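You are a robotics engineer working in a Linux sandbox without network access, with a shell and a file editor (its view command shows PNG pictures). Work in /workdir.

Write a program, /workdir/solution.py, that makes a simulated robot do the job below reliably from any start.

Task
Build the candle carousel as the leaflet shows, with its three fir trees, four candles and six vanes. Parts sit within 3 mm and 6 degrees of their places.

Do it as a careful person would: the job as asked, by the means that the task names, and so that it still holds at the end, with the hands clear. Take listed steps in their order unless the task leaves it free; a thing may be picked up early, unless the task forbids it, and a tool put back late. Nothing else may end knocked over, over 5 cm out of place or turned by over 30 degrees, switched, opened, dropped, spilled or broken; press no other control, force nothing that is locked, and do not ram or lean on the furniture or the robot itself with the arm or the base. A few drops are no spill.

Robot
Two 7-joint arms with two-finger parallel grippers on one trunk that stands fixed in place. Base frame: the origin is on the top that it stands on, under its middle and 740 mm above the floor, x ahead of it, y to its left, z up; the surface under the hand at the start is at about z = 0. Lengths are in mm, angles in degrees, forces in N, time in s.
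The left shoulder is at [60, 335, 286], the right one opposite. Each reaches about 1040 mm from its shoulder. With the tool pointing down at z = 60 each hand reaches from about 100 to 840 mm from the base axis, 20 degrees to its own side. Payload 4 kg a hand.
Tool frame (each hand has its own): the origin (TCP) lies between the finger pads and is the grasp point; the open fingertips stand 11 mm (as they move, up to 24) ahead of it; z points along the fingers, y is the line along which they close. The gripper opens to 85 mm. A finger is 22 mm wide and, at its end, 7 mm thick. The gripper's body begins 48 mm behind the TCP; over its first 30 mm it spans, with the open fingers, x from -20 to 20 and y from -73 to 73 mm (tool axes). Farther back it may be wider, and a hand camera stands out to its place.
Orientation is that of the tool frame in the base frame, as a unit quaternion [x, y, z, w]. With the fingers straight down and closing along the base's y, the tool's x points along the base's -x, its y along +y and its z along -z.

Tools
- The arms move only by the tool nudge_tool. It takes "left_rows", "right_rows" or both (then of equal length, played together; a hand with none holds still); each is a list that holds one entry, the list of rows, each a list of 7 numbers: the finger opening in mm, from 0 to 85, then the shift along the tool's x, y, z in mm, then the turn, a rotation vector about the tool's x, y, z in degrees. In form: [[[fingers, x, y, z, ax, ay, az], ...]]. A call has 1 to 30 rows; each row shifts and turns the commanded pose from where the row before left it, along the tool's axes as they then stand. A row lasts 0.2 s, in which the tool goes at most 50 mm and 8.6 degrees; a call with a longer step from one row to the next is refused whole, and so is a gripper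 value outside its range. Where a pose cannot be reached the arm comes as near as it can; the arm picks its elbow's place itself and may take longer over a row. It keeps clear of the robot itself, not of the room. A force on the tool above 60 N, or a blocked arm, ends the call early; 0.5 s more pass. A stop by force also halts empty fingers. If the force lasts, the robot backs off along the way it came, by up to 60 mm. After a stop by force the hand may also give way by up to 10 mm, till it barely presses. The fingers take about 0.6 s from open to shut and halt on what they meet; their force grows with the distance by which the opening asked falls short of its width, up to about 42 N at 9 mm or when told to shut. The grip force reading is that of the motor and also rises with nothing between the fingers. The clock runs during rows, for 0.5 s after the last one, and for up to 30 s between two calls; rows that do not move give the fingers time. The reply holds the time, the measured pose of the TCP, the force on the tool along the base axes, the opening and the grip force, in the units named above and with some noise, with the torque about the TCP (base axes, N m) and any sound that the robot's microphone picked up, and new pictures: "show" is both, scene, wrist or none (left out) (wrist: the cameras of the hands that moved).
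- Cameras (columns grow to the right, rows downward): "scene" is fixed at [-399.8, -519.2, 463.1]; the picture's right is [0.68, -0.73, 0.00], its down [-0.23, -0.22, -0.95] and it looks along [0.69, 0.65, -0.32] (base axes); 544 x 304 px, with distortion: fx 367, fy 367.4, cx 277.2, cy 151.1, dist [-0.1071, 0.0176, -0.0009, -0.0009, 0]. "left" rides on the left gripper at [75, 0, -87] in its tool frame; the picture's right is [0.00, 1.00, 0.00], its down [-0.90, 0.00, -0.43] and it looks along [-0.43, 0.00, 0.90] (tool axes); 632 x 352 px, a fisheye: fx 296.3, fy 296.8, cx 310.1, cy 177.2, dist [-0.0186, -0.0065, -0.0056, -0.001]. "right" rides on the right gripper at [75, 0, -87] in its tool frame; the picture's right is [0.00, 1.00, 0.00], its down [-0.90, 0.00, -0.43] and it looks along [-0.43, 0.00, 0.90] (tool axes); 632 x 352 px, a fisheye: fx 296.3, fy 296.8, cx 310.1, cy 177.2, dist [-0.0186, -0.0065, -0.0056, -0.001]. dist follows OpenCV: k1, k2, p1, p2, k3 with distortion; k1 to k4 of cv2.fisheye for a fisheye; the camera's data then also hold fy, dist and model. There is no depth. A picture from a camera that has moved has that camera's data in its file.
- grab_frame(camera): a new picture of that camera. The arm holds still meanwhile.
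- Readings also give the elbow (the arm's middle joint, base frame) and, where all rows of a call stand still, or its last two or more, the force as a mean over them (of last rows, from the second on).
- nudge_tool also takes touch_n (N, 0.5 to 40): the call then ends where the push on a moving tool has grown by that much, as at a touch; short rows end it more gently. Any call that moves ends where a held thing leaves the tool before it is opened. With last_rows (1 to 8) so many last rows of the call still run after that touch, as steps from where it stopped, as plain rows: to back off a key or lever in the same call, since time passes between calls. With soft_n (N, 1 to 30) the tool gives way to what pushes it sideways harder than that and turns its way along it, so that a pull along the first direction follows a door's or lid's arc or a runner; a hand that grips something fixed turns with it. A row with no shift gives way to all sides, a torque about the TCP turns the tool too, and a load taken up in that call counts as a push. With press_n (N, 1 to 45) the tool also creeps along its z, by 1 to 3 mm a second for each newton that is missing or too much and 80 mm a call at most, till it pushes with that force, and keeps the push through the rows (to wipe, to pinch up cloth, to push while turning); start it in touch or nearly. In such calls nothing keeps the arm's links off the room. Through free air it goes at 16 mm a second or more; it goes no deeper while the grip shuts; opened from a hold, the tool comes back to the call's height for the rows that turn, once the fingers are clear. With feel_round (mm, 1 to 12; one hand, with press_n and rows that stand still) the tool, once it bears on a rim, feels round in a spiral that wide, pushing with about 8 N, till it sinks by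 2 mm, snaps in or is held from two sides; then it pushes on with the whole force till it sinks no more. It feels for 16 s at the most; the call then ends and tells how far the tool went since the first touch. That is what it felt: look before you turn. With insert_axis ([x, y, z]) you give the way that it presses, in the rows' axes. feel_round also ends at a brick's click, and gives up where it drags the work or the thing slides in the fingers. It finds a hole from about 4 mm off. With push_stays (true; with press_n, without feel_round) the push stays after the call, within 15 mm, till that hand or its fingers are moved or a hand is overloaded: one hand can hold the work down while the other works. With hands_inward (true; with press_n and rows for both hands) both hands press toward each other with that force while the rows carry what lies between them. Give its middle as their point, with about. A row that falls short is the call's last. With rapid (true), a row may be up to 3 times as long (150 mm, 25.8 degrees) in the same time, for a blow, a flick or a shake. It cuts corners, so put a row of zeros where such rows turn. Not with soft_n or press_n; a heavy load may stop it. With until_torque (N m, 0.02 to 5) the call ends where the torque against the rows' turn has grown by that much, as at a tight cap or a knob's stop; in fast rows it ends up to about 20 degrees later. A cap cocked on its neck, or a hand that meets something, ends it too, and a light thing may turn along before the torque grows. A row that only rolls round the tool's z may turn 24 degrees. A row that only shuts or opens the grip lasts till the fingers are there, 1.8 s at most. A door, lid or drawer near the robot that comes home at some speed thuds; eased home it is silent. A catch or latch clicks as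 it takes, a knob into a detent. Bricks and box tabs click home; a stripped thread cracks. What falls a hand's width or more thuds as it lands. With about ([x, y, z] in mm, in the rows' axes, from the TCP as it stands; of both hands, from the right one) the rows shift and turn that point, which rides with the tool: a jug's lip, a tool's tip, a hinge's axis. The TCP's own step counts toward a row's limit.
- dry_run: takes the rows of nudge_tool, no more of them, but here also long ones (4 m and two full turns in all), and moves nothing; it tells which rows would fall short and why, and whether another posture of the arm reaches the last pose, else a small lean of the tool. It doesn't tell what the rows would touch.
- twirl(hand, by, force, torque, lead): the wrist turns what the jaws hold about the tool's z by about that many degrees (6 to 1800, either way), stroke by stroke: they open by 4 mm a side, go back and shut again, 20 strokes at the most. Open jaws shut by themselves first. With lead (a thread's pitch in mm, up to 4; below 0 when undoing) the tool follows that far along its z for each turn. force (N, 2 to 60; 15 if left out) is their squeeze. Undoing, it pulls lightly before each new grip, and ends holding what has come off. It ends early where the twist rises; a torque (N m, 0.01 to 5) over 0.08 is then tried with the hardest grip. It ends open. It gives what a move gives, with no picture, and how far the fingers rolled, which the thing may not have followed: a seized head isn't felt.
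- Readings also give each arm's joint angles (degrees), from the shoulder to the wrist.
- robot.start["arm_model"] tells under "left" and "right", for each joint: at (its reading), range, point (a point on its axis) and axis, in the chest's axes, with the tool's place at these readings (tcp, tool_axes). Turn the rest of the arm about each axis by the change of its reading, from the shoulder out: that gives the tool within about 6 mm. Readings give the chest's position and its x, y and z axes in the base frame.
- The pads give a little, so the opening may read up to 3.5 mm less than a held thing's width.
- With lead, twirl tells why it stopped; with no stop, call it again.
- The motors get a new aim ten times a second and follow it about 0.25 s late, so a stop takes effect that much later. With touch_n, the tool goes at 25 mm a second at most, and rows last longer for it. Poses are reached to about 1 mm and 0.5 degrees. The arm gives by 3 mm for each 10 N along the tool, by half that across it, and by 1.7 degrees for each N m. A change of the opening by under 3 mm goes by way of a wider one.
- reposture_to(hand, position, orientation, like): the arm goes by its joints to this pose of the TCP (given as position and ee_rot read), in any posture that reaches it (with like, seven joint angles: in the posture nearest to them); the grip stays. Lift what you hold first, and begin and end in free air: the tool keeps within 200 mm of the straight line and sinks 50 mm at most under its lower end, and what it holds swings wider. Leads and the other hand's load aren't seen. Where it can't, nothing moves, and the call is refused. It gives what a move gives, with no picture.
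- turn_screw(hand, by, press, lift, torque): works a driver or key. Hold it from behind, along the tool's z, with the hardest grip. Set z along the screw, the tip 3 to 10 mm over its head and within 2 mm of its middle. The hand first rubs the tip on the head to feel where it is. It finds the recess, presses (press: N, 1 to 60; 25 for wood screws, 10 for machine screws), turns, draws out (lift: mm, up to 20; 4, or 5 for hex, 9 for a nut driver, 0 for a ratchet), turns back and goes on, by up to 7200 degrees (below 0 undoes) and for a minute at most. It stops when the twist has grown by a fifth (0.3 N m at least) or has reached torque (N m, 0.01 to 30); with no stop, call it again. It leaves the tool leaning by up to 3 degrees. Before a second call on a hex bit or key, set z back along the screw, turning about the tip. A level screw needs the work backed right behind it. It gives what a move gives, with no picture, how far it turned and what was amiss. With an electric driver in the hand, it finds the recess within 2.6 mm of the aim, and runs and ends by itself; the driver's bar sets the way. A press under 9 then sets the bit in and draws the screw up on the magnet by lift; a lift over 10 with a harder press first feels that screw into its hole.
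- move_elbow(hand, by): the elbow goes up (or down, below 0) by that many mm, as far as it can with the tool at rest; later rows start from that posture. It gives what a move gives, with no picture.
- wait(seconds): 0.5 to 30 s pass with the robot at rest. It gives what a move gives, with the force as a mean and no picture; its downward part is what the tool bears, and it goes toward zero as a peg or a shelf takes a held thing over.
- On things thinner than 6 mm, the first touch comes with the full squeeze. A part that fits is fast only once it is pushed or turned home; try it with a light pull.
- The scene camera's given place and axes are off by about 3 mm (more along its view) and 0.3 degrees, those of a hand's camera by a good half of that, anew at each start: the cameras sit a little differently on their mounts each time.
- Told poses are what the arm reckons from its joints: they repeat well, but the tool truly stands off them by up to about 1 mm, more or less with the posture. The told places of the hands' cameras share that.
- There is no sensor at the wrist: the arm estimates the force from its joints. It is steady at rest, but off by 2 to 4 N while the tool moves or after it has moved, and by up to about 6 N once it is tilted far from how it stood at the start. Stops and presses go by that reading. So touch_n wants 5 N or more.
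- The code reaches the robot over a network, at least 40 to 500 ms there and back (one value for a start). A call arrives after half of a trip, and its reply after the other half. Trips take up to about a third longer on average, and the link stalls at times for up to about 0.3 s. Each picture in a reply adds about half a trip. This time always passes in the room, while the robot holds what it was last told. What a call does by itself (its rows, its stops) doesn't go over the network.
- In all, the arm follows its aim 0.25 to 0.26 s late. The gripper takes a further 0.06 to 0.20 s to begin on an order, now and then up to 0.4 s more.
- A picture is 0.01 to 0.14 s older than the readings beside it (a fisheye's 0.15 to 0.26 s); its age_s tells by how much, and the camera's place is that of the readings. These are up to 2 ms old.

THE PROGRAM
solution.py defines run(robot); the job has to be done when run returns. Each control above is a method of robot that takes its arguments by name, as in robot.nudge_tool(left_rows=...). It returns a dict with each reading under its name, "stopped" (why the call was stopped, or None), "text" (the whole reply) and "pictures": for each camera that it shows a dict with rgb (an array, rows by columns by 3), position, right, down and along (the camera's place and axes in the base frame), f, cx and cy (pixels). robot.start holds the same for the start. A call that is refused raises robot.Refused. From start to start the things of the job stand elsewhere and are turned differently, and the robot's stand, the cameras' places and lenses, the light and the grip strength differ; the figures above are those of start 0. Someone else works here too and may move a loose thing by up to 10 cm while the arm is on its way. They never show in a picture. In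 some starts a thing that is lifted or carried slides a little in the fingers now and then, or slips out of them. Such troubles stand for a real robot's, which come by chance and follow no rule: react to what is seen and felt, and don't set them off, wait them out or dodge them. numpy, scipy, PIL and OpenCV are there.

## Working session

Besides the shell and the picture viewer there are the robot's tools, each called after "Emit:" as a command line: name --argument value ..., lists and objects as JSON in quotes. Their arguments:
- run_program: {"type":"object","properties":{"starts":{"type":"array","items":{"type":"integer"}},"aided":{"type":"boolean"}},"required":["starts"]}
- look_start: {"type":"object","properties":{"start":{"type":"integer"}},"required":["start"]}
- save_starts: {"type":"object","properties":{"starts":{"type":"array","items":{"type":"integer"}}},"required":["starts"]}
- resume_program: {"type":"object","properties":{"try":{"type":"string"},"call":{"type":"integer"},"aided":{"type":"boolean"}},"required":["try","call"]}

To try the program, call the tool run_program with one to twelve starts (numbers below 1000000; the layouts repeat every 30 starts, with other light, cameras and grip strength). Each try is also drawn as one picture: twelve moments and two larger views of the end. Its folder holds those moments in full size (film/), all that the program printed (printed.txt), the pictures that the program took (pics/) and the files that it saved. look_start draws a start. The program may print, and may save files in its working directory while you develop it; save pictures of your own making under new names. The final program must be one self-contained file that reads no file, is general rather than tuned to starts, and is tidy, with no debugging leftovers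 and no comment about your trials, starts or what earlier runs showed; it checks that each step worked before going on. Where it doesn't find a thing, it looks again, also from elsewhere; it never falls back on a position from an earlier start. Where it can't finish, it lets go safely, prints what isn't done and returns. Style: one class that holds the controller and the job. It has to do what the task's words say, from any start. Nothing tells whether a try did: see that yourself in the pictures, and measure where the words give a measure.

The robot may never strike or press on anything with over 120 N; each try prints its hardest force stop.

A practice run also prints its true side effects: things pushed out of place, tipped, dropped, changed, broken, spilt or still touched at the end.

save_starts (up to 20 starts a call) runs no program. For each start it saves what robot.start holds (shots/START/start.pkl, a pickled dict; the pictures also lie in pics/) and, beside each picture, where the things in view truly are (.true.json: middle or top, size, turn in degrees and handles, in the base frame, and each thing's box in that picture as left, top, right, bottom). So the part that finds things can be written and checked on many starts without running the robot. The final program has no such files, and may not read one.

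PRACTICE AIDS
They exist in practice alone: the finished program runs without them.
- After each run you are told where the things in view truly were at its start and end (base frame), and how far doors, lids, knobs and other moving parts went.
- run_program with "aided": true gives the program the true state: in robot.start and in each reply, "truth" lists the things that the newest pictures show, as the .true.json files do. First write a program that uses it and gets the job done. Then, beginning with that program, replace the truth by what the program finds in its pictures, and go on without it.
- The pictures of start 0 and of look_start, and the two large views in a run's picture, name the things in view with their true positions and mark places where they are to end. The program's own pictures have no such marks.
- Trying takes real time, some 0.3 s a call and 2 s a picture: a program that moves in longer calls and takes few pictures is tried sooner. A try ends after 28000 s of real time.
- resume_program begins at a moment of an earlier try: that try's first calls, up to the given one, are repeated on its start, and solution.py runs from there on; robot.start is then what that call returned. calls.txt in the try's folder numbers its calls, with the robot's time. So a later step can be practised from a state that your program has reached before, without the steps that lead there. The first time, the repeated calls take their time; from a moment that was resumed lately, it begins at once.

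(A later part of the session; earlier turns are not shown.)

Emit:
run_program --starts '[1002,3000,3011,2014,2038,2059,2083,2107,2132,2156,2177,2212]'

```text
start 1002: the program ran to its end; ended at 1369 s after 709 calls; force stops 0; side effects: none; picture: runs/030_start1002/film.png
truly, at the start (base frame, mm): carousel base middle [398.0, -50.0, 112.0], turned -97.0 degrees; carousel turntable middle [469.0, -280.0, 17.0], turned -90.0 degrees; wooden fir tree middle [606.0, -309.0, 35.0], turned -17.0 degrees; wooden fir tree middle [243.0, -350.0, 35.0], turned -166.0 degrees; wooden fir tree middle [589.0, -424.0, 35.0], turned -127.0 degrees; brass candle socket middle [129.0, -168.0, 15.0], turned 76.0 degrees; small red candle middle [355.0, -226.0, 47.0], turned -95.0 degrees; brass candle socket middle [430.0, -511.0, 15.0], turned 139.0 degrees; small red candle middle [351.0, -276.0, 47.0], turned -95.0 degrees; brass candle socket middle [476.0, -443.0, 15.0], turned 7.0 degrees; small red candle middle [346.0, -326.0, 47.0], turned -95.0 degrees; brass candle socket middle [489.0, -391.0, 15.0], turned -61.0 degrees; small red candle middle [341.0, -376.0, 47.0], turned -95.0 degrees; turned column middle [705.0, 247.0, 55.0], turned -130.0 degrees; fan hub middle [495.0, 161.0, 21.0], turned -91.0 degrees; fan vane middle [151.0, 242.0, 11.0], turned -13.0 degrees
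truly, at the end (base frame, mm): carousel base middle [398.0, -50.0, 112.0], turned -97.0 degrees; carousel turntable middle [397.0, -50.0, 49.0], turned -37.0 degrees; wooden fir tree middle [402.0, -6.0, 71.0], turned 156.0 degrees; wooden fir tree middle [432.0, -75.0, 71.0], turned -173.0 degrees; wooden fir tree middle [357.0, -67.0, 71.0], turned -14.0 degrees; brass candle socket middle [471.0, 7.0, 31.0], turned 98.0 degrees; small red candle middle [454.0, -123.0, 63.0], turned -72.0 degrees; brass candle socket middle [325.0, -107.0, 31.0], turned 101.0 degrees; small red candle middle [471.0, 7.0, 63.0], turned -13.0 degrees; brass candle socket middle [454.0, -123.0, 31.0], turned -118.0 degrees; small red candle middle [325.0, -108.0, 63.0], turned -103.0 degrees; brass candle socket middle [341.0, 23.0, 31.0], turned 25.0 degrees; small red candle middle [342.0, 23.0, 63.0], turned 18.0 degrees; turned column middle [397.0, -50.0, 121.0], turned 151.0 degrees; fan hub middle [398.0, -50.0, 197.0], turned -156.0 degrees; fan vane middle [469.0, -19.0, 198.0], turned 24.0 degrees

start 3000: the program ran to its end; ended at 1426 s after 780 calls; force stops 0; side effects: none; picture: runs/030_start3000/film.png
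truly, at the start (base frame, mm): carousel base middle [380.0, 181.0, 112.0], turned -90.0 degrees; carousel turntable middle [457.0, -91.0, 17.0], turned -87.0 degrees; wooden fir tree middle [569.0, -281.0, 35.0], turned -174.0 degrees; wooden fir tree middle [414.0, -299.0, 35.0], turned 0.0 degrees; wooden fir tree middle [343.0, -102.0, 35.0], turned -3.0 degrees; brass candle socket middle [282.0, -173.0, 15.0], turned 47.0 degrees; small red candle middle [130.0, 27.0, 47.0], turned -56.0 degrees; brass candle socket middle [370.0, -194.0, 15.0], turned -7.0 degrees; small red candle middle [158.0, -14.0, 47.0], turned -56.0 degrees; brass candle socket middle [296.0, 6.0, 15.0], turned 145.0 degrees; small red candle middle [186.0, -55.0, 47.0], turned -56.0 degrees; brass candle socket middle [620.0, -164.0, 15.0], turned -147.0 degrees; small red candle middle [214.0, -97.0, 47.0], turned -56.0 degrees; turned column middle [465.0, 515.0, 55.0], turned 34.0 degrees; fan hub middle [493.0, 371.0, 21.0], turned -98.0 degrees; fan vane middle [195.0, 352.0, 11.0], turned -94.0 degrees
truly, at the end (base frame, mm): carousel base middle [380.0, 181.0, 112.0], turned -90.0 degrees; carousel turntable middle [380.0, 182.0, 49.0], turned -92.0 degrees; wooden fir tree middle [343.0, 205.0, 71.0], turned 66.0 degrees; wooden fir tree middle [378.0, 138.0, 71.0], turned -153.0 degrees; wooden fir tree middle [418.0, 202.0, 71.0], turned -36.0 degrees; brass candle socket middle [445.0, 245.0, 31.0], turned 130.0 degrees; small red candle middle [444.0, 115.0, 63.0], turned 4.0 degrees; brass candle socket middle [314.0, 116.0, 31.0], turned -157.0 degrees; small red candle middle [313.0, 116.0, 63.0], turned -26.0 degrees; brass candle socket middle [444.0, 115.0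, 31.0], turned -154.0 degrees; small red candle middle [445.0, 245.0, 63.0], turned 63.0 degrees; brass candle socket middle [315.0, 246.0, 31.0], turned -115.0 degrees; small red candle middle [314.0, 246.0, 63.0], turned 4.0 degrees; turned column middle [380.0, 181.0, 121.0], turned -26.0 degrees; fan hub middle [380.0, 181.0, 197.0], turned -94.0 degrees; fan vane middle [449.0, 216.0, 198.0], turned 26.0 degrees

start 3011: the program ran to its end; ended at 1348 s after 683 calls; force stops 0; side effects: none; picture: runs/030_start3011/film.png
truly, at the start (base frame, mm): carousel base middle [394.0, 83.0, 112.0], turned -85.0 degrees; carousel turntable middle [445.0, -154.0, 17.0], turned -99.0 degrees; wooden fir tree middle [603.0, -162.0, 35.0], turned 82.0 degrees; wooden fir tree middle [532.0, -309.0, 35.0], turned 101.0 degrees; wooden fir tree middle [475.0, -318.0, 35.0], turned 24.0 degrees; brass candle socket middle [237.0, -148.0, 15.0], turned -97.0 degrees; small red candle middle [311.0, -91.0, 47.0], turned -86.0 degrees; brass candle socket middle [398.0, -330.0, 15.0], turned -107.0 degrees; small red candle middle [314.0, -141.0, 47.0], turned -86.0 degrees; brass candle socket middle [675.0, -171.0, 15.0], turned 178.0 degrees; small red candle middle [318.0, -191.0, 47.0], turned -86.0 degrees; brass candle socket middle [165.0, -218.0, 15.0], turned 7.0 degrees; small red candle middle [321.0, -241.0, 47.0], turned -86.0 degrees; turned column middle [304.0, 518.0, 55.0], turned -30.0 degrees; fan hub middle [486.0, 304.0, 21.0], turned -96.0 degrees; fan vane middle [520.0, 431.0, 11.0], turned 2.0 degrees
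truly, at the end (base frame, mm): carousel base middle [394.0, 83.0, 112.0], turned -85.0 degrees; carousel turntable middle [395.0, 84.0, 49.0], turned -18.0 degrees; wooden fir tree middle [436.0, 70.0, 71.0], turned 123.0 degrees; wooden fir tree middle [363.0, 55.0, 71.0], turned -158.0 degrees; wooden fir tree middle [386.0, 126.0, 71.0], turned 127.0 degrees; brass candle socket middle [454.0, 154.0, 31.0], turned -60.0 degrees; small red candle middle [334.0, 14.0, 63.0], turned -80.0 degrees; brass candle socket middle [335.0, 13.0, 31.0], turned 179.0 degrees; small red candle middle [464.0, 25.0, 63.0], turned -81.0 degrees; brass candle socket middle [324.0, 143.0, 31.0], turned 57.0 degrees; small red candle middle [323.0, 143.0, 63.0], turned -20.0 degrees; brass candle socket middle [465.0, 25.0, 31.0], turned -48.0 degrees; small red candle middle [454.0, 155.0, 63.0], turned -111.0 degrees; turned column middle [394.0, 83.0, 121.0], turned -90.0 degrees; fan hub middle [394.0, 83.0, 197.0], turned -175.0 degrees; fan vane middle [427.0, 153.0, 198.0], turned 65.0 degrees

start 2014: the program ran to its end; ended at 1240 s after 652 calls; force stops 0; side effects: none; picture: runs/030_start2014/film.png
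truly, at the start (base frame, mm): carousel base middle [379.0, 45.0, 112.0], turned -90.0 degrees; carousel turntable middle [404.0, -207.0, 17.0], turned 8.0 degrees; wooden fir tree middle [593.0, -201.0, 35.0], turned 123.0 degrees; wooden fir tree middle [546.0, -303.0, 35.0], turned -91.0 degrees; wooden fir tree middle [446.0, -399.0, 35.0], turned -128.0 degrees; brass candle socket middle [201.0, 55.0, 15.0], turned 166.0 degrees; small red candle middle [250.0, -120.0, 47.0], turned -91.0 degrees; brass candle socket middle [137.0, -42.0, 15.0], turned 17.0 degrees; small red candle middle [249.0, -170.0, 47.0], turned -91.0 degrees; brass candle socket middle [236.0, -344.0, 15.0], turned -93.0 degrees; small red candle middle [249.0, -220.0, 47.0], turned -91.0 degrees; brass candle socket middle [414.0, -319.0, 15.0], turned -140.0 degrees; small red candle middle [248.0, -270.0, 47.0], turned -91.0 degrees; turned column middle [506.0, 493.0, 55.0], turned 62.0 degrees; fan hub middle [587.0, 381.0, 21.0], turned -91.0 degrees; fan vane middle [347.0, 430.0, 29.0], turned 79.0 degrees
truly, at the end (base frame, mm): carousel base middle [379.0, 45.0, 112.0], turned -90.0 degrees; carousel turntable middle [380.0, 45.0, 49.0], turned 89.0 degrees; wooden fir tree middle [381.0, 89.0, 71.0], turned 60.0 degrees; wooden fir tree middle [342.0, 24.0, 71.0], turned 20.0 degrees; brass candle socket middle [314.0, -19.0, 31.0], turned 166.0 degrees; small red candle middle [314.0, -19.0, 63.0], turned -91.0 degrees; brass candle socket middle [314.0, 111.0, 31.0], turned -55.0 degrees; small red candle middle [444.0, -19.0, 63.0], turned -91.0 degrees; brass candle socket middle [444.0, -19.0, 31.0], turned -132.0 degrees; small red candle middle [445.0, 110.0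, 63.0], turned -1.0 degrees; brass candle socket middle [445.0, 110.0, 31.0], turned -38.0 degrees; small red candle middle [313.0, 111.0, 63.0], turned -1.0 degrees; fan hub middle [379.0, 45.0, 197.0], turned 178.0 degrees; fan vane middle [457.0, 42.0, 198.0], turned -2.0 degrees; fan vane middle [338.0, -21.0, 198.0], turned -122.0 degrees; fan vane middle [420.0, 110.0, 198.0], turned 58.0 degrees

start 2038: the program ran to its end; ended at 1896 s after 832 calls; force stops 0; side effects: none; picture: runs/030_start2038/film.png
truly, at the start (base frame, mm): carousel base middle [357.0, -14.0, 112.0], turned -90.0 degrees; carousel turntable middle [412.0, -245.0, 17.0], turned -89.0 degrees; wooden fir tree middle [558.0, -254.0, 35.0], turned 61.0 degrees; wooden fir tree middle [591.0, -431.0, 35.0], turned -131.0 degrees; wooden fir tree middle [81.0, -220.0, 35.0], turned -142.0 degrees; brass candle socket middle [159.0, -41.0, 15.0], turned 138.0 degrees; small red candle middle [219.0, -237.0, 47.0], turned -67.0 degrees; brass candle socket middle [405.0, -436.0, 15.0], turned -8.0 degrees; small red candle middle [239.0, -283.0, 47.0], turned -67.0 degrees; brass candle socket middle [503.0, -344.0, 15.0], turned -86.0 degrees; small red candle middle [259.0, -329.0, 47.0], turned -67.0 degrees; brass candle socket middle [211.0, -167.0, 15.0], turned 92.0 degrees; small red candle middle [278.0, -375.0, 47.0], turned -67.0 degrees; turned column middle [380.0, 379.0, 55.0], turned -174.0 degrees; fan hub middle [601.0, 278.0, 21.0], turned 175.0 degrees; fan vane middle [266.0, 399.0, 11.0], turned 164.0 degrees
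truly, at the end (base frame, mm): carousel base middle [357.0, -14.0, 112.0], turned -90.0 degrees; carousel turntable middle [357.0, -14.0, 49.0], turned -32.0 degrees; wooden fir tree middle [358.0, 29.0, 71.0], turned -120.0 degrees; wooden fir tree middle [319.0, -35.0, 71.0], turned -41.0 degrees; brass candle socket middle [292.0, 51.0, 31.0], turned 80.0 degrees; small red candle middle [423.0, 51.0, 63.0], turned -7.0 degrees; brass candle socket middle [292.0, -80.0, 31.0], turned -37.0 degrees; small red candle middle [422.0, -80.0, 63.0], turned -157.0 degrees; brass candle socket middle [422.0, -80.0, 31.0], turned -117.0 degrees; small red candle middle [292.0, -80.0, 63.0], turned -67.0 degrees; brass candle socket middle [423.0, 50.0, 31.0], turned -172.0 degrees; small red candle middle [291.0, 51.0, 63.0], turned 113.0 degrees; fan hub middle [357.0, -15.0, 197.0], turned 153.0 degrees; fan vane middle [353.0, 63.0, 198.0], turned 93.0 degrees; fan vane middle [292.0, -57.0, 198.0], turned -147.0 degrees; fan vane middle [288.0, 20.0, 198.0], turned 153.0 degrees

start 2059: the program ran to its end; ended at 1279 s after 705 calls; force stops 0; side effects: none; picture: runs/030_start2059/film.png
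truly, at the start (base frame, mm): carousel base middle [363.0, 268.0, 112.0], turned -90.0 degrees; carousel turntable middle [469.0, 20.0, 17.0], turned -90.0 degrees; wooden fir tree middle [67.0, 79.0, 35.0], turned 158.0 degrees; wooden fir tree middle [383.0, -160.0, 35.0], turned 131.0 degrees; wooden fir tree middle [452.0, -101.0, 35.0], turned 128.0 degrees; brass candle socket middle [344.0, 102.0, 15.0], turned 14.0 degrees; small red candle middle [305.0, 38.0, 47.0], turned -101.0 degrees; brass candle socket middle [620.0, -121.0, 15.0], turned 54.0 degrees; small red candle middle [296.0, -11.0, 47.0], turned -101.0 degrees; brass candle socket middle [462.0, -213.0, 15.0], turned -77.0 degrees; small red candle middle [286.0, -60.0, 47.0], turned -101.0 degrees; brass candle socket middle [70.0, 183.0, 15.0], turned 172.0 degrees; small red candle middle [277.0, -109.0, 47.0], turned -101.0 degrees; turned column middle [495.0, 556.0, 55.0], turned -43.0 degrees; fan hub middle [495.0, 445.0, 21.0], turned -90.0 degrees; fan vane middle [109.0, 531.0, 11.0], turned -156.0 degrees
truly, at the end (base frame, mm): carousel base middle [363.0, 268.0, 112.0], turned -90.0 degrees; carousel turntable middle [362.0, 268.0, 49.0], turned -60.0 degrees; wooden fir tree middle [383.0, 231.0, 71.0], turned 38.0 degrees; wooden fir tree middle [319.0, 268.0, 71.0], turned -31.0 degrees; brass candle socket middle [296.0, 204.0, 31.0], turned -15.0 degrees; small red candle middle [427.0, 203.0, 63.0], turned -101.0 degrees; brass candle socket middle [297.0, 333.0, 31.0], turned -94.0 degrees; small red candle middle [428.0, 333.0, 63.0], turned -101.0 degrees; brass candle socket middle [428.0, 333.0, 31.0], turned 52.0 degrees; small red candle middle [297.0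, 203.0, 63.0], turned -41.0 degrees; brass candle socket middle [427.0, 203.0, 31.0], turned 172.0 degrees; small red candle middle [297.0, 333.0, 63.0], turned -16.0 degrees; turned column middle [363.0, 268.0, 121.0], turned -82.0 degrees; fan hub middle [363.0, 268.0, 197.0], turned -123.0 degrees; fan vane middle [327.0, 337.0, 198.0], turned 117.0 degrees; fan vane middle [320.0, 203.0, 198.0], turned -123.0 degrees

start 2083: the program ran to its end; ended at 1396 s after 713 calls; force stops 0; side effects: none; picture: runs/030_start2083/film.png
truly, at the start (base frame, mm): carousel base middle [363.0, 44.0, 112.0], turned -87.0 degrees; carousel turntable middle [464.0, -162.0, 17.0], turned -92.0 degrees; wooden fir tree middle [354.0, -243.0, 35.0], turned 164.0 degrees; wooden fir tree middle [409.0, -324.0, 35.0], turned -124.0 degrees; wooden fir tree middle [605.0, -227.0, 35.0], turned -113.0 degrees; brass candle socket middle [277.0, -405.0, 15.0], turned 140.0 degrees; small red candle middle [286.0, -119.0, 47.0], turned -88.0 degrees; brass candle socket middle [485.0, -374.0, 15.0], turned -95.0 degrees; small red candle middle [288.0, -169.0, 47.0], turned -88.0 degrees; brass candle socket middle [364.0, -159.0, 15.0], turned 178.0 degrees; small red candle middle [290.0, -219.0, 47.0], turned -88.0 degrees; brass candle socket middle [208.0, -100.0, 15.0], turned 158.0 degrees; small red candle middle [292.0, -269.0, 47.0], turned -88.0 degrees; turned column middle [472.0, 391.0, 55.0], turned 81.0 degrees; fan hub middle [498.0, 289.0, 21.0], turned -88.0 degrees; fan vane middle [184.0, 71.0, 11.0], turned -90.0 degrees
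truly, at the end (base frame, mm): carousel base middle [363.0, 43.0, 112.0], turned -87.0 degrees; carousel turntable middle [363.0, 44.0, 49.0], turned 3.0 degrees; wooden fir tree middle [343.0, 5.0, 71.0], turned 149.0 degrees; wooden fir tree middle [339.0, 80.0, 71.0], turned 131.0 degrees; brass candle socket middle [432.0, -18.0, 31.0], turned 143.0 degrees; brass candle socket middle [425.0, 112.0, 31.0], turned 28.0 degrees; brass candle socket middle [294.0, 106.0, 31.0], turned 152.0 degrees; small red candle middle [294.0, 106.0, 63.0], turned -25.0 degrees; brass candle socket middle [301.0, -24.0, 31.0], turned -139.0 degrees; small red candle middle [425.0, 113.0, 63.0], turned -55.0 degrees; turned column middle [363.0, 44.0, 121.0], turned -5.0 degrees; fan hub middle [363.0, 43.0, 197.0], turned -86.0 degrees; fan vane middle [298.0, 1.0, 198.0], turned -146.0 degrees; fan vane middle [432.0, 9.0, 198.0], turned -26.0 degrees; fan vane middle [293.0, 78.0, 198.0], turned 154.0 degrees; fan vane middle [367.0, -34.0, 198.0], turned -86.0 degrees

start 2107: the program ran to its end; ended at 1284 s after 689 calls; force stops 0; side effects: none; picture: runs/030_start2107/film.png
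truly, at the start (base frame, mm): carousel base middle [340.0, 205.0, 112.0], turned -91.0 degrees; carousel turntable middle [419.0, -30.0, 17.0], turned -90.0 degrees; wooden fir tree middle [571.0, -82.0, 35.0], turned 50.0 degrees; wooden fir tree middle [329.0, -153.0, 35.0], turned 16.0 degrees; wooden fir tree middle [430.0, -153.0, 35.0], turned 59.0 degrees; brass candle socket middle [159.0, 252.0, 15.0], turned -78.0 degrees; small red candle middle [141.0, 136.0, 47.0], turned -102.0 degrees; brass candle socket middle [523.0, -210.0, 15.0], turned 80.0 degrees; small red candle middle [131.0, 87.0, 47.0], turned -102.0 degrees; brass candle socket middle [263.0, -43.0, 15.0], turned -51.0 degrees; small red candle middle [121.0, 38.0, 47.0], turned -102.0 degrees; brass candle socket middle [255.0, -202.0, 15.0], turned -23.0 degrees; small red candle middle [110.0, -11.0, 47.0], turned -102.0 degrees; turned column middle [623.0, 484.0, 55.0], turned 51.0 degrees; fan hub middle [454.0, 410.0, 21.0], turned -90.0 degrees; fan vane middle [73.0, 537.0, 11.0], turned -40.0 degrees
truly, at the end (base frame, mm): carousel base middle [340.0, 205.0, 112.0], turned -91.0 degrees; carousel turntable middle [339.0, 205.0, 49.0], turned -92.0 degrees; wooden fir tree middle [303.0, 228.0, 71.0], turned -71.0 degrees; wooden fir tree middle [378.0, 225.0, 71.0], turned -17.0 degrees; wooden fir tree middle [338.0, 162.0, 71.0], turned -64.0 degrees; brass candle socket middle [403.0, 138.0, 31.0], turned -145.0 degrees; small red candle middle [273.0, 142.0, 63.0], turned -133.0 degrees; brass candle socket middle [276.0, 272.0, 31.0], turned -172.0 degrees; small red candle middle [404.0, 137.0, 63.0], turned -43.0 degrees; brass candle socket middle [406.0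, 269.0, 31.0], turned 69.0 degrees; small red candle middle [407.0, 269.0, 63.0], turned -43.0 degrees; brass candle socket middle [273.0, 142.0, 31.0], turned -145.0 degrees; small red candle middle [276.0, 272.0, 63.0], turned 16.0 degrees; turned column middle [340.0, 205.0, 121.0], turned 21.0 degrees; fan hub middle [340.0, 205.0, 197.0], turned -157.0 degrees; fan vane middle [269.0, 175.0, 198.0], turned -157.0 degrees

start 2132: the program ran to its end; ended at 1375 s after 683 calls; force stops 0; side effects: none; picture: runs/030_start2132/film.png
truly, at the start (base frame, mm): carousel base middle [401.0, 245.0, 112.0], turned -91.0 degrees; carousel turntable middle [466.0, 39.0, 17.0], turned -90.0 degrees; wooden fir tree middle [649.0, -46.0, 35.0], turned -176.0 degrees; wooden fir tree middle [355.0, 83.0, 35.0], turned -26.0 degrees; wooden fir tree middle [454.0, -165.0, 35.0], turned 76.0 degrees; brass candle socket middle [160.0, 151.0, 15.0], turned -87.0 degrees; small red candle middle [240.0, 44.0, 47.0], turned -74.0 degrees; brass candle socket middle [109.0, -47.0, 15.0], turned 114.0 degrees; small red candle middle [254.0, -4.0, 47.0], turned -74.0 degrees; brass candle socket middle [579.0, -142.0, 15.0], turned -121.0 degrees; small red candle middle [268.0, -52.0, 47.0], turned -74.0 degrees; brass candle socket middle [499.0, -104.0, 15.0], turned -22.0 degrees; small red candle middle [282.0, -100.0, 47.0], turned -74.0 degrees; turned column middle [465.0, 453.0, 55.0], turned -102.0 degrees; fan hub middle [190.0, 363.0, 21.0], turned 124.0 degrees; fan vane middle [265.0, 639.0, 11.0], turned 67.0 degrees
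truly, at the end (base frame, mm): carousel base middle [401.0, 245.0, 112.0], turned -91.0 degrees; carousel turntable middle [400.0, 245.0, 49.0], turned -59.0 degrees; wooden fir tree middle [357.0, 245.0, 71.0], turned -176.0 degrees; wooden fir tree middle [422.0, 283.0, 71.0], turned 4.0 degrees; wooden fir tree middle [423.0, 208.0, 71.0], turned -50.0 degrees; brass candle socket middle [335.0, 181.0, 31.0], turned -57.0 degrees; small red candle middle [334.0, 181.0, 63.0], turned -44.0 degrees; brass candle socket middle [466.0, 180.0, 31.0], turned 78.0 degrees; small red candle middle [467.0, 309.0, 63.0], turned -105.0 degrees; brass candle socket middle [336.0, 311.0, 31.0], turned -69.0 degrees; small red candle middle [466.0, 179.0, 63.0], turned -44.0 degrees; brass candle socket middle [467.0, 309.0, 31.0], turned 39.0 degrees; small red candle middle [337.0, 312.0, 63.0], turned 46.0 degrees; turned column middle [400.0, 245.0, 121.0], turned -112.0 degrees; fan hub middle [401.0, 245.0, 197.0], turned 30.0 degrees; fan vane middle [400.0, 167.0, 198.0], turned -90.0 degrees

start 2156: the program ran to its end; ended at 1323 s after 671 calls; force stops 0; side effects: none; picture: runs/030_start2156/film.png
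truly, at the start (base frame, mm): carousel base middle [361.0, 546.0, 112.0], turned -88.0 degrees; carousel turntable middle [448.0, 339.0, 17.0], turned 100.0 degrees; wooden fir tree middle [190.0, 288.0, 35.0], turned -10.0 degrees; wooden fir tree middle [492.0, 208.0, 35.0], turned 97.0 degrees; wooden fir tree middle [499.0, 115.0, 35.0], turned 25.0 degrees; brass candle socket middle [144.0, 478.0, 15.0], turned 3.0 degrees; small red candle middle [311.0, 378.0, 47.0], turned -84.0 degrees; brass candle socket middle [174.0, 412.0, 15.0], turned -60.0 degrees; small red candle middle [316.0, 329.0, 47.0], turned -84.0 degrees; brass candle socket middle [584.0, 239.0, 15.0], turned -107.0 degrees; small red candle middle [321.0, 279.0, 47.0], turned -84.0 degrees; brass candle socket middle [394.0, 146.0, 15.0], turned -51.0 degrees; small red candle middle [327.0, 229.0, 47.0], turned -84.0 degrees; turned column middle [500.0, 857.0, 55.0], turned 133.0 degrees; fan hub middle [634.0, 869.0, 21.0], turned 44.0 degrees; fan vane middle [146.0, 979.0, 11.0], turned 170.0 degrees
truly, at the end (base frame, mm): carousel base middle [361.0, 546.0, 112.0], turned -88.0 degrees; carousel turntable middle [361.0, 546.0, 49.0], turned 152.0 degrees; wooden fir tree middle [397.0, 569.0, 71.0], turned 53.0 degrees; wooden fir tree middle [322.0, 566.0, 71.0], turned -141.0 degrees; wooden fir tree middle [363.0, 503.0, 71.0], turned -123.0 degrees; brass candle socket middle [424.0, 614.0, 31.0], turned 3.0 degrees; small red candle middle [298.0, 478.0, 63.0], turned -82.0 degrees; brass candle socket middle [429.0, 483.0, 31.0], turned -119.0 degrees; small red candle middle [429.0, 483.0, 63.0], turned -51.0 degrees; brass candle socket middle [298.0, 479.0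, 31.0], turned 106.0 degrees; small red candle middle [424.0, 614.0, 63.0], turned -81.0 degrees; brass candle socket middle [294.0, 608.0, 31.0], turned 101.0 degrees; small red candle middle [294.0, 608.0, 63.0], turned -52.0 degrees; turned column middle [361.0, 546.0, 121.0], turned 113.0 degrees; fan hub middle [361.0, 546.0, 197.0], turned 2.0 degrees; fan vane middle [284.0, 544.0, 198.0], turned -178.0 degrees

start 2177: the program ran to its end; ended at 1547 s after 769 calls; force stops 0; side effects: none; picture: runs/030_start2177/film.png
truly, at the start (base frame, mm): carousel base middle [393.0, 151.0, 112.0], turned -90.0 degrees; carousel turntable middle [469.0, -80.0, 17.0], turned -90.0 degrees; wooden fir tree middle [589.0, -129.0, 35.0], turned 63.0 degrees; wooden fir tree middle [466.0, -189.0, 35.0], turned 24.0 degrees; wooden fir tree middle [341.0, -276.0, 35.0], turned 70.0 degrees; brass candle socket middle [280.0, -261.0, 15.0], turned 148.0 degrees; small red candle middle [315.0, -50.0, 47.0], turned -75.0 degrees; brass candle socket middle [583.0, -315.0, 15.0], turned -88.0 degrees; small red candle middle [328.0, -99.0, 47.0], turned -75.0 degrees; brass candle socket middle [108.0, -105.0, 15.0], turned -89.0 degrees; small red candle middle [341.0, -147.0, 47.0], turned -75.0 degrees; brass candle socket middle [134.0, 73.0, 15.0], turned -53.0 degrees; small red candle middle [353.0, -195.0, 47.0], turned -75.0 degrees; turned column middle [642.0, 560.0, 55.0], turned -76.0 degrees; fan hub middle [600.0, 456.0, 21.0], turned -170.0 degrees; fan vane middle [166.0, 531.0, 11.0], turned 123.0 degrees
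truly, at the end (base frame, mm): carousel base middle [393.0, 151.0, 112.0], turned -90.0 degrees; carousel turntable middle [393.0, 151.0, 49.0], turned -60.0 degrees; wooden fir tree middle [350.0, 151.0, 71.0], turned 82.0 degrees; wooden fir tree middle [415.0, 113.0, 71.0], turned -52.0 degrees; brass candle socket middle [329.0, 85.0, 31.0], turned 117.0 degrees; small red candle middle [329.0, 85.0, 63.0], turned -75.0 degrees; small red candle middle [459.0, 85.0, 63.0], turned -16.0 degrees; brass candle socket middle [459.0, 85.0, 31.0], turned -115.0 degrees; small red candle middle [459.0, 216.0, 63.0], turned 14.0 degrees; brass candle socket middle [459.0, 216.0, 31.0], turned -84.0 degrees; small red candle middle [328.0, 217.0, 63.0], turned 15.0 degrees; turned column middle [393.0, 151.0, 121.0], turned -168.0 degrees; fan hub middle [394.0, 151.0, 197.0], turned 146.0 degrees; fan vane middle [400.0, 228.0, 198.0], turned 86.0 degrees; fan vane middle [388.0, 74.0, 198.0], turned -94.0 degrees; fan vane middle [464.0, 184.0, 198.0], turned 26.0 degrees

start 2212: the program ran to its end; ended at 1596 s after 822 calls; force stops 0; side effects: none; picture: runs/030_start2212/film.png
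truly, at the start (base frame, mm): carousel base middle [323.0, 176.0, 112.0], turned -5.0 degrees; carousel turntable middle [400.0, -32.0, 17.0], turned -96.0 degrees; wooden fir tree middle [65.0, -159.0, 35.0], turned -69.0 degrees; wooden fir tree middle [283.0, -237.0, 35.0], turned 53.0 degrees; wooden fir tree middle [540.0, -171.0, 35.0], turned 69.0 degrees; brass candle socket middle [145.0, 194.0, 15.0], turned 167.0 degrees; small red candle middle [232.0, 9.0, 47.0], turned -91.0 degrees; brass candle socket middle [412.0, -200.0, 15.0], turned -20.0 degrees; small red candle middle [231.0, -41.0, 47.0], turned -91.0 degrees; brass candle socket middle [492.0, -263.0, 15.0], turned 141.0 degrees; small red candle middle [230.0, -91.0, 47.0], turned -91.0 degrees; brass candle socket middle [149.0, 267.0, 15.0], turned 26.0 degrees; small red candle middle [229.0, -141.0, 47.0], turned -91.0 degrees; turned column middle [480.0, 478.0, 55.0], turned -13.0 degrees; fan hub middle [344.0, 620.0, 21.0], turned -142.0 degrees; fan vane middle [215.0, 581.0, 29.0], turned 92.0 degrees
truly, at the end (base frame, mm): carousel base middle [324.0, 178.0, 112.0], turned -5.0 degrees; carousel turntable middle [324.0, 179.0, 49.0], turned -102.0 degrees; wooden fir tree middle [366.0, 192.0, 71.0], turned -82.0 degrees; wooden fir tree middle [315.0, 137.0, 71.0], turned -110.0 degrees; brass candle socket middle [383.0, 107.0, 31.0], turned 167.0 degrees; small red candle middle [383.0, 107.0, 63.0], turned -67.0 degrees; brass candle socket middle [395.0, 237.0, 31.0], turned 64.0 degrees; small red candle middle [252.0, 120.0, 63.0], turned -97.0 degrees; brass candle socket middle [265.0, 250.0, 31.0], turned 179.0 degrees; small red candle middle [395.0, 237.0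, 63.0], turned 23.0 degrees; brass candle socket middle [253.0, 120.0, 31.0], turned -41.0 degrees; small red candle middle [265.0, 250.0, 63.0], turned 23.0 degrees; turned column middle [324.0, 178.0, 121.0], turned 2.0 degrees; fan hub middle [324.0, 178.0, 197.0], turned 84.0 degrees; fan vane middle [262.0, 224.0, 198.0], turned 144.0 degrees; fan vane middle [315.0, 101.0, 198.0], turned -96.0 degrees
```

```bash
cd /workdir; python3 st.py 030 | cut -c1-220; grep -v "put 20" /tmp/mock_029.txt; grep -c "put 20" /tmp/mock_029.txt
```

```text
== 030_start1002
  c134 285s l rep [ 128.2 -167.1 110.2] err [0.2 0.3 0.4] F [-1.8 -0.4 3.1] gap 48.4 !!arm 13
  c136 287s l gl [ 128.3 -166.9 110.2] err [ 0.1 -0.2 0.4] F [-1.7 -0.2 2.5] gap 48.4 !!arm 13
  c137 291s l gl {'touch_n': 9} [ 128.3 -166.9 40.2] err [ 0.6 -0.3 -0.3] F [-0.1 0.1 0.6] gap 48.4 !!arm 5
  c138 293s l gl [ 128.3 -166.9 40.2] err [ 0.5 -0.2 -0.5] F [-0.1 0.6 0.9] gap 28.8 !!arm 5
  c139 294s l gl [ 128.3 -166.9 110.2] err [ 0.4 0.7 -0.1] F [0.4 0.2 0.5] gap 28.8 !!arm 13
  456 grip vane 0.93 [6.2 0.  2.4] [-0.2  1.5  0. ]
  585 grip vane 0.69 [ 2.9  0.2 -3.7] [-0.1 -0.3  0.1]
  589 grip vane 0.62 [-2.7 -0.3  2.4] [-0.1  1.5 -0.4]
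  707 !! inspected: least 0.55 hub, highest 2.2 socket vanes [182.9 181.9 181.9 182.4 181.2 181.4]
  709 !! The carousel is built.
  END 1368 s sim, 1867 s real, 709 calls | in 20 meet 10 setd 0 ref 0
== 030_start2014
  c50 134s r gl {'touch_n': 9} [370.5 44.9 67.5] err [0.9 0.5 4.9] F [-0.6 0.6 -1.5] gap 27.9 stopped in row the force on the tool changed b !!arm 5
  c51 135s r gl [370.5 44.9 72.4] err [ 2. 0.6 -0.3] F [ 0.5 0.6 -1.2] gap 38.4 !!arm 6
  167 locate socket 0.41 [0.4 0.2 0.5] [ 0. -0. -0.]
  187 locate socket 0.36 [-0.7  0.2  1. ] [ 0. -0. -0.]
  413 grip vane 0.91 [-7.1  0.2  1.2] [-0.2 -2.8 -0.3]
  620 locate hub 0.43 [-0.   0.2 -0.2] [-0.   0.  -0.6]
  650 !! inspected: least 0.51 socket, highest 1.4 socket vanes [181.3 181.5 181.8 181.7 181.6 181.9]
  652 !! The carousel is built.
  END 1240 s sim, 1681 s real, 652 calls | in 20 meet 6 setd 0 ref 0 tree@122:-1.0/27
== 030_start2038
  129 locate socket 0.43 [ 0.5 -0.3 -0.3] [-0.  0.  0.]
  218 locate socket 0.31 [ 0.2 -0.2  1.2] [0. 0. 0.]
  364 SEEK got 0.83 [537.9 282.5 1.3] [-12.1 0. -0. ] cpu 24
  479 grip vane 0.66 [-0.6 -0.4 -4.7] [0.4 0.4 0.1]
  484 grip vane 0.92 [ 4.9 -0.   3.2] [-0.3  3.2 -0.3]
  c518 1139s l gl {'touch_n': 9} [ 45.1 203.2 29. ] err [ 1.1 -1.1 0.3] F [-0.5 0. 0.7] gap 25.8 !!arm 14
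  c519 1141s l gl [ 45.1 203.2 29. ] err [ 1.1 -1. 0.5] F [-0.1 0.4 -0.1] gap 13.3 !!arm 14
  744 SEEK got 0.81 [454.8 234.7 4.9] [-11.9 -5.1 -82. ] cpu 11
  830 !! inspected: least 0.51 candle, highest 1.7 socket vanes [182.4 183.2 182.8 182.7 183. 183.1]
  832 !! The carousel is built.
  END 1896 s sim, 2328 s real, 832 calls | in 20 meet 13 setd 0 ref 0 vane@712:-0.5/33
== 030_start2059
  42 grip turntable 0.84 [4.5 0.1 2.8] [ 3.8 -2.2  6. ]
  123 SEEK got 0.65 [452. -98.4 1.1] [-0. 0. 0.] cpu 3
  569 locate vane 0.84 [4.2 6.4 0.9] [-0.1  1.  -0.1]
  702 !! inspected: least 0.55 candle, highest 1.5 vane vanes [182.2 182.2 182. 182.1 182.1 184. ]
  705 !! The carousel is built.
  END 1279 s sim, 1724 s real, 705 calls | in 20 meet 10 setd 0 ref 0 vane@558:-0.4/9
== 030_start2083
  c51 138s r gl {'touch_n': 9} [354.5 43.2 66.6] err [ 0.1 -0.3 3.9] F [ 1. 1.1 -0.2] gap 28.1 stopped in row the force on the tool changed b !!arm 3
  c52 139s r gl [354.5 43.2 70.5] err [-0.4 -0.8 -0.2] F [-0.6 0.7 -1.3] gap 38.4 !!arm 7
  141 locate socket 0.39 [-0.4  0.   0.4] [-0. -0. -0.]
  161 locate socket 0.41 [0.  0.5 0.6] [-0. -0. -0.]
  711 !! inspected: least 0.59 candle, highest 2.0 tree vanes [182.7 182.7 182.5 183.4 183.8 183.7]
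  713 !! The carousel is built.
  END 1396 s sim, 1939 s real, 713 calls | in 20 meet 12 setd 0 ref 0 candle@244:-2.7/3
== 030_start2107
  131 !! Setback: the left hand did not get hold of the socket
  147 SEEK got 0.80 [186. 194.6 -0.2] [ 0. 0. -0.] cpu 6
  241 grip socket 0.90 [ 0.7 -0.1 -3.6] [ 0.2 -0.4  0. ]
  391 locate hub 0.91 [ 0.3  0.5 -0.1] [ 0.   0.  -7.5]
  686 !! inspected: least 0.53 tree, highest 1.5 socket vanes [182.6 182.4 182. 183.1 182.9 183.6]
  689 !! The carousel is built.
  END 1284 s sim, 1736 s real, 689 calls | in 20 meet 8 setd 0 ref 0
== 030_start2132
  250 grip candle 0.81 [ 1.9 -0.5 -4.2] [ 0.2 -1.9  0. ]
  341 grip hub 0.89 [ 1.4 -0.1  3.9] [ 0.6 -1.7  1. ]
  680 !! inspected: least 0.45 tree, highest 2.6 socket vanes [183.1 182.4 183.4 182.1 182.5 183.3]
  683 !! The carousel is built.
  END 1374 s sim, 1804 s real, 683 calls | in 20 meet 10 setd 0 ref 0 candle@256:3.5/5 vane@407:-0.5/9 vane@439:-2.5/9
== 030_start2156
  669 !! inspected: least 0.64 turntable, highest 0.8 tree vanes [182.5 182. 182.6 182. 182.5 182. ]
  671 !! The carousel is built.
  END 1323 s sim, 1805 s real, 671 calls | in 20 meet 10 setd 0 ref 0 vane@408:-1.7/9
== 030_start2177
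  c157 340s l rep [ 108.5 -104.4 110.2] err [ 0. -0.4 -0.3] F [0.1 0.3 0.9] gap 37.7 !!arm 13
  c158 342s l gl [ 108.5 -104.4 110.2] err [ 0. -0.3 -0.3] F [ 0.4 -0.2 1. ] gap 47.6 !!arm 14
  c160 344s l gl [ 107.1 -104.8 110.6] err [ 0. -0.4 0.1] F [ 0.7 -0.7 0.7] gap 47.6 !!arm 13
  c161 348s l gl {'touch_n': 9} [ 107.1 -104.8 40.6] err [-0.1 0.2 -0.9] F [-1.1 -0.8 1.3] gap 47.6 !!arm 1
  c162 349s l gl [ 107.1 -104.8 40.6] err [ 0.1 0.3 -0.3] F [-1.2 -0.3 0.5] gap 29.9 !!arm 3
  c163 351s l gl [ 107.1 -104.8 110.6] err [ 0. 0.4 -0.2] F [-0.2 -0.7 -0.7] gap 29.9 !!arm 13
  c165 353s l rep [ 107.1 -104.8 160.6] err [-0.2 -0.6 0.3] F [-0.7 0.5 0.8] gap 29.9 !!arm 14
  455 SEEK got 0.66 [ 491.6 -148.6 5.3] [-49.9 -5.1 -82. ] cpu 11
  637 SEEK got 0.89 [524.8 373.3 5. ] [-161.8 -5.1 -82. ] cpu 13
  719 grip vane 0.76 [ 0.9 -0.3 -2.6] [-0.   5.4 -0.5]
  766 !! inspected: least 0.56 tree, highest 1.5 socket vanes [182.9 182.6 183.5 181.8 181.7 182.6]
  769 !! The carousel is built.
  END 1547 s sim, 2091 s real, 769 calls | in 20 meet 13 setd 0 ref 0 vane@516:-0.8/9 vane@578:-0.4/9
== 030_start2212
  53 locate turntable 0.83 [-0.2 -0.1 -1.3] [-0. -0. -6.]
  223 grip socket 0.92 [ 1.1  0.2 -4.1] [-0.2 -0.1 -0. ]
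  437 grip vane 0.78 [ 1.1  0.1 -3.4] [-0.4  0.7  0.6]
  537 SEEK got 0.57 [472.9 -50.1 4.6] [ 61.4 -5.1 -82. ] cpu 13
  542 locate vane 0.41 [-0.6  0.1  0.3] [-0.1  0.8 -0.1]
  587 locate vane 0.01 [0. 0. 0.] [0. 0. 0.]
  587 !! Setback: the vane is not where it should be
  608 SEEK got 0.74 [407.8 9.1 5.5] [139.9 -5.1 -82. ] cpu 14
  819 !! inspected: least 0.60 candle, highest 2.1 socket vanes [182.3 183.6 182.4 182. 182.7 182.9]
  822 !! The carousel is built.
  END 1596 s sim, 2158 s real, 822 calls | in 21 meet 14 setd 0 ref 0 socket@155:-0.3/9 vane@750:-1.4/9
== 030_start3000
  43 SEEK got 0.60 [ 369.2 -194.8 -1. ] [-0. 0. 0.] cpu 4
  220 !! Setback: the right hand did not get hold of the socket
  231 SEEK got 0.73 [ 568.4 -169.3 -1.2] [-0. -0. -0.] cpu 4
  777 locate tree 0.26 [-3.9 -0.3  0.3] [ 0.  0. -0.]
  777 locate vane 0.44 [ 0.9 -0.6  2.3] [0. 0. 0.]
  777 !! inspected: least 0.26 tree, highest 1.8 turntable vanes [181.5 180.6 181.3 181.5 181.8 181.3]
  780 !! The carousel is built.
  END 1426 s sim, 1898 s real, 780 calls | in 20 meet 12 setd 0 ref 0 candle@319:-2.8/3 vane@480:-2.8/33
== 030_start3011
  52 locate turntable 0.83 [-0.9 -0.   1.9] [-0.  -0.   7.2]
  c162 338s l rep [ 164.8 -218. 160.7] err [ 0.1 -0.8 0.5] F [-2.3 0.7 -0.7] gap 29.6 !!arm 15
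  425 grip vane 0.67 [ 1.1  2.6 -0.6] [1.4 7.4 0.9]
  436 grip vane 0.77 [ 1.4 -0.5 -3.7] [ 1.   1.2 -0.5]
  681 !! inspected: least 0.51 vane, highest 1.3 column vanes [182. 182.6 182.9 182.1 182.1 183. ]
  683 !! The carousel is built.
  END 1348 s sim, 1834 s real, 683 calls | in 20 meet 10 setd 0 ref 1
      1 !! Setback: there is no free way for the left hand
      1 !! Setback: there is no free way for the left hand
== 12: put 0 setdown 0 meet 0 END 99 s sim, 0 s real, 36 calls
      1 !! Traceback (most recent call last):
29
```

```bash
cd /workdir && for s in 2212 2177 2038; do echo == $s; grep -v '^  c' runs/030_start$s/log.txt | grep -B7 -A1 '^SEEK [a-f,h-z]' | cut -c1-150; done; grep -B3 -A3 refused runs/030_start3011/log.txt | cut -c1-250
```

```text
== 2212
 grip vane merit 0.81 at [  9.8 -21.3  32.8] d [-0.2  0.2 -0. ] [0.2 0.  0.2]
MEET left ['[420.  -69.4  82.6] [ 57.   41.5 156.7]', '[ 396.4 -105.8  143.5] [ -52.5   39.9 -153.8]'] cpu 1.0
 grip vane merit 0.84 at [  9.5 -21.4  33.2] d [-0.4 -0.1  0.4] [ 0.3 -0.3  0.3]
 grip vane merit 0.93 at [49.5 17.5 84.6] d [-1.1  0.   0.4] [-0.2 -0.9 -0.5]
MEET right ['[382.3 -57.  123.7] [  22.7  -14.2 -149.7]', '[426.9   9.8  96.7] [ 46.6  25.4 157.9]'] cpu 0.2
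 noroute right [ -3.1  30.5  -4.2 127.3 -69.8  47.6  -1.5] [ 17.9  27.1   0.  125.  -64.9  35.1  65.8] [] arm -3 goal -3
!! Setback: the vane left the right hand
SEEK vane [428.4 -54.1  42.7] [-155.7  -44.3   -2. ]
SEEK got 0.57 [472.9 -50.1   4.6] [ 61.4  -5.1 -82. ]  cpu 13
--
 grip vane merit 0.53 at [11.7 -0.1 42.4] d [-0.3 -0.1  0.4] [ 0.1 -0.8 -0.3]
PUT vane left [319.7 137.7 226.8] [ 83.9  -0.8 179.9] cost 2.3
 grip vane merit 0.73 at [11.4 -0.  42.8] d [-0.4  0.   0.4] [-0.  -0.6 -0.2]
 locate hub merit 0.84 [323.9 178.4 176.7] [-156.3   -0.     0. ] d [ 0.  -0.   0.1] [-0.  -0.  -0.6]
 LOWERED vane height -2.2 calls 3 off [-0.3  0.7]
 locate vane merit 0.01 [320.8 149.9 183.2] [-96.3  -0.    0. ] d [0. 0. 0.] [0. 0. 0.]
!! Setback: the vane is not where it should be
SEEK vane [320.8 149.9 183.2] [-96.3  -0.    0. ]
 locate base merit 0.81 [323.7 178.2  -0.3] [-5.5 -0.  -0. ] d [-0.4 -0.4 -0.4] [-0. -0. -0.]
== 2177
 locate vane merit 0.82 [189.7 430.3   4.3] [-132.5   -5.1  -82. ] d [1.1 0.2 0.3] [-0.   0.3 -0. ]
 grip vane merit 0.76 at [ 26.6 -21.4  11.5] d [-0.1  0.1 -1.8] [-0.1  0.5  0.1]
MEET left ['[ 481.3 -133.5   96. ] [  90.2   55.3 -179.9]', '[ 481.4 -210.   124.6] [ -38.5   41.9 -140. ]'] cpu 1.0
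 grip vane merit 0.74 at [ 26.5 -21.8  11.5] d [-0.1 -0.4 -0. ] [-0.1  0.4 -0.6]
 grip vane merit 0.85 at [-11.8  17.2 100.1] d [ 0.7 -0.3  0.1] [ 0.4  0.7 -0.4]
MEET right ['[ 480.1 -201.7  134. ] [  26.6  -23.8 -141.1]', '[ 480.2 -125.3   86.5] [ 89.6  44.6 179.7]'] cpu 0.4
!! Setback: the vane left the right hand
SEEK vane [ 464.3 -139.4   51.9] [-90.1 -39.6 -45.6]
 locate candle rack merit 0.86 [ 334.  -121.7    0.3] [-75.3   0.   -0. ] d [-0.1  0.9 -0.8] [-0.   0.  -0.2]
--
 LOWERED vane height -1.4 calls 3 off [ 0.2 -0.6]
 locate vane merit 0.77 [418.6 162.6 181.8] [26.5  0.  -0. ] d [-0.7 -1.  -1.8] [ 0.   0.  -0.9]
PICK vane [506.2 376.6   5.8] left grip 70 [497.4 351.8  30.9] [ 26.2   5.1 172. ] cost 1.6 cpu 0.9
 locate vane merit 0.89 [506.8 377.2   5. ] [-153.8   -5.1  -82. ] d [ 0.6  0.6 -0.8] [-0.  0. -0.]
 grip vane merit 0.76 at [ 21.1 -21.4  20.1] d [ 0.1  0.1 -0.4] [-0.   0.1  0.2]
MEET left ['[ 481.4 -133.    91.3] [  90.3   45.1 -179.8]', '[ 481.4 -203.1  132.9] [ -44.7   35.2 -149.8]'] cpu 0.7
!! Setback: the vane left the left hand
SEEK vane [530.7 380.7 199.5] [-154.6   -5.   -80.8]
  drift 346 [-17.7  34.    0.  105.4 -47.2  66.5  82.7] [  0 -15   0  70   0  62   0]
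!! Setback: the right hand did not get to its goal: stopped (left hand): the held thing left the tool; the commanded pose is now the measured one
SEEK vane [530.7 380.7 199.5] [-154.6   -5.   -80.8]
 locate vane merit 0.86 [513.8 522.2   4.7] [ 93.   -5.1 -82. ] d [0.5 0.1 0.2] [ 0.  -0.2  0. ]
== 2038
 LOWERED column height 1.8 calls 4 off [-0.3 -0. ]
 locate column merit 0.80 [357.4 -14.7  67.1] [-30.1   0.   -0. ] d [0.4 0.2 1.3] [-0.  0.  0.]
PICK hub [601.8 277.2   0.3] left grip 0 [601.8 277.2  49.3] [  55.6    0.  -180. ] cost 0.7 cpu 0.7
 locate hub merit 0.46 [601.5 278.2   0.9] [-4.6 -0.  -0. ] d [-0.3  1.   0.6] [-0.  -0.  -0.2]
 grip hub merit 0.72 at [ 0.6  0.1 50.1] d [0.6 0.1 1.1] [-0.2 -0.2 -0.3]
PUT hub left [355.8 -14.7 227.4] [  -0.5   -0.2 -179.8] cost 1.0
!! Setback: the hub left the left hand
SEEK hub [502.7 288.  140.3] [-4.1 -0.  -0.3]
  drift 66 [  6.3  25.1   1.5  97.1  -0.9  58.  -59.9] [  27.5   22.     0.    83.8   22.    86.6 -121.3]
!! Setback: the left hand did not get to its goal: stopped (left hand): the held thing left the tool; the commanded pose is now the measured one
SEEK hub [502.7 288.  140.3] [-4.1 -0.  -0.3]
 locate vane merit 0.81 [472.4 391.2   4.6] [ 20.3  -5.1 -82. ] d [-0.3 -0.   0.4] [ 0.  -0.1  0. ]
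--
 locate vane merit 0.83 [355.4  13.  181.3] [93.1  0.   0. ] d [ 0.5 -0.7 -1.1] [ 0.   0.  -1.3]
PICK vane [472.4 391.2   4.6] left grip 76 [483.7 415.1  29.7] [  20.3   -5.1 -172. ] cost 1.9 cpu 0.6
 locate vane merit 0.87 [472.  391.6   4.8] [ 20.5  -5.1 -82. ] d [-0.4  0.4  0.2] [ 0.  -0.2  0. ]
 grip vane merit 0.85 at [-21.4  21.6  21.1] d [-0.4  0.1  0.6] [-0.2  0.1  0.1]
MEET left ['[ 341.5 -207.4  165.7] [-89.9 -15.  180. ]', '[ 341.4 -288.7  165.7] [ -20.1   52.  -114.9]'] cpu 7.3
  drift 121 [ 14.4  17.3  -0.7 103.8   5.5  53.4  -3.9] [55.7  1.1  0.  98.4 -9.  68.3 36.7]
!! Setback: the vane left the left hand
SEEK vane [452.1 226.  193.3] [-14.6  -5.8 -86.1]
  drift 377 [-33.1  40.1   0.2  92.7 -37.1  78.8  86.9] [  0 -15   0  70   0  62   0]
!! Setback: the right hand did not get to its goal: stopped (left hand): the held thing left the tool; the commanded pose is now the measured one
SEEK vane [452.1 226.  193.3] [-14.6  -5.8 -86.1]
SEEK got 0.81 [454.8 234.7   4.9] [-11.9  -5.1 -82. ]  cpu 11
  c414 793s r rep  [488.5 -48.9 436.8] err [ 0.1 -0.5  0.3] F [-1.1  0.9 -0.3] gap 21.7  
  c415 795s r rep  [ 530.9 -188.5  584.9] err [-0.1 -0.3 -0. ] F [-0.2  3.  -1.3] gap 21.7  
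  c416 797s r rep  [ 484.4 -330.   732.3] err [-0.7  0.3  0.5] F [-0.7  3.5 -3. ] gap 21.7  
!! refused it found no way there; nothing moved [  8.5  25.6   0.3 140.6   5.1  47.2  83.2] [ 20.2  28.4   0.1 139.8   8.8  48.8  71.1] [  0.3 -15.    0.4  69.8  -0.1  62.2   0.2]
  c417 797s l rep  [147.9 336.  101.9] err [ 1.1  0.7 -0.2] F [ 0.1  1.2 -1. ] gap 22.8  
  c418 798s l gl  [147.9 336.  101.9] err [ 0.7  0.6 -0.3] F [-1.8  2.   0.5] gap 22.8  
  c419 800s l rep  [150.8 334.1 102.2] err [-0.1  0.1 -0. ] F [-0.8  1.4 -0.5] gap 22.8  
```

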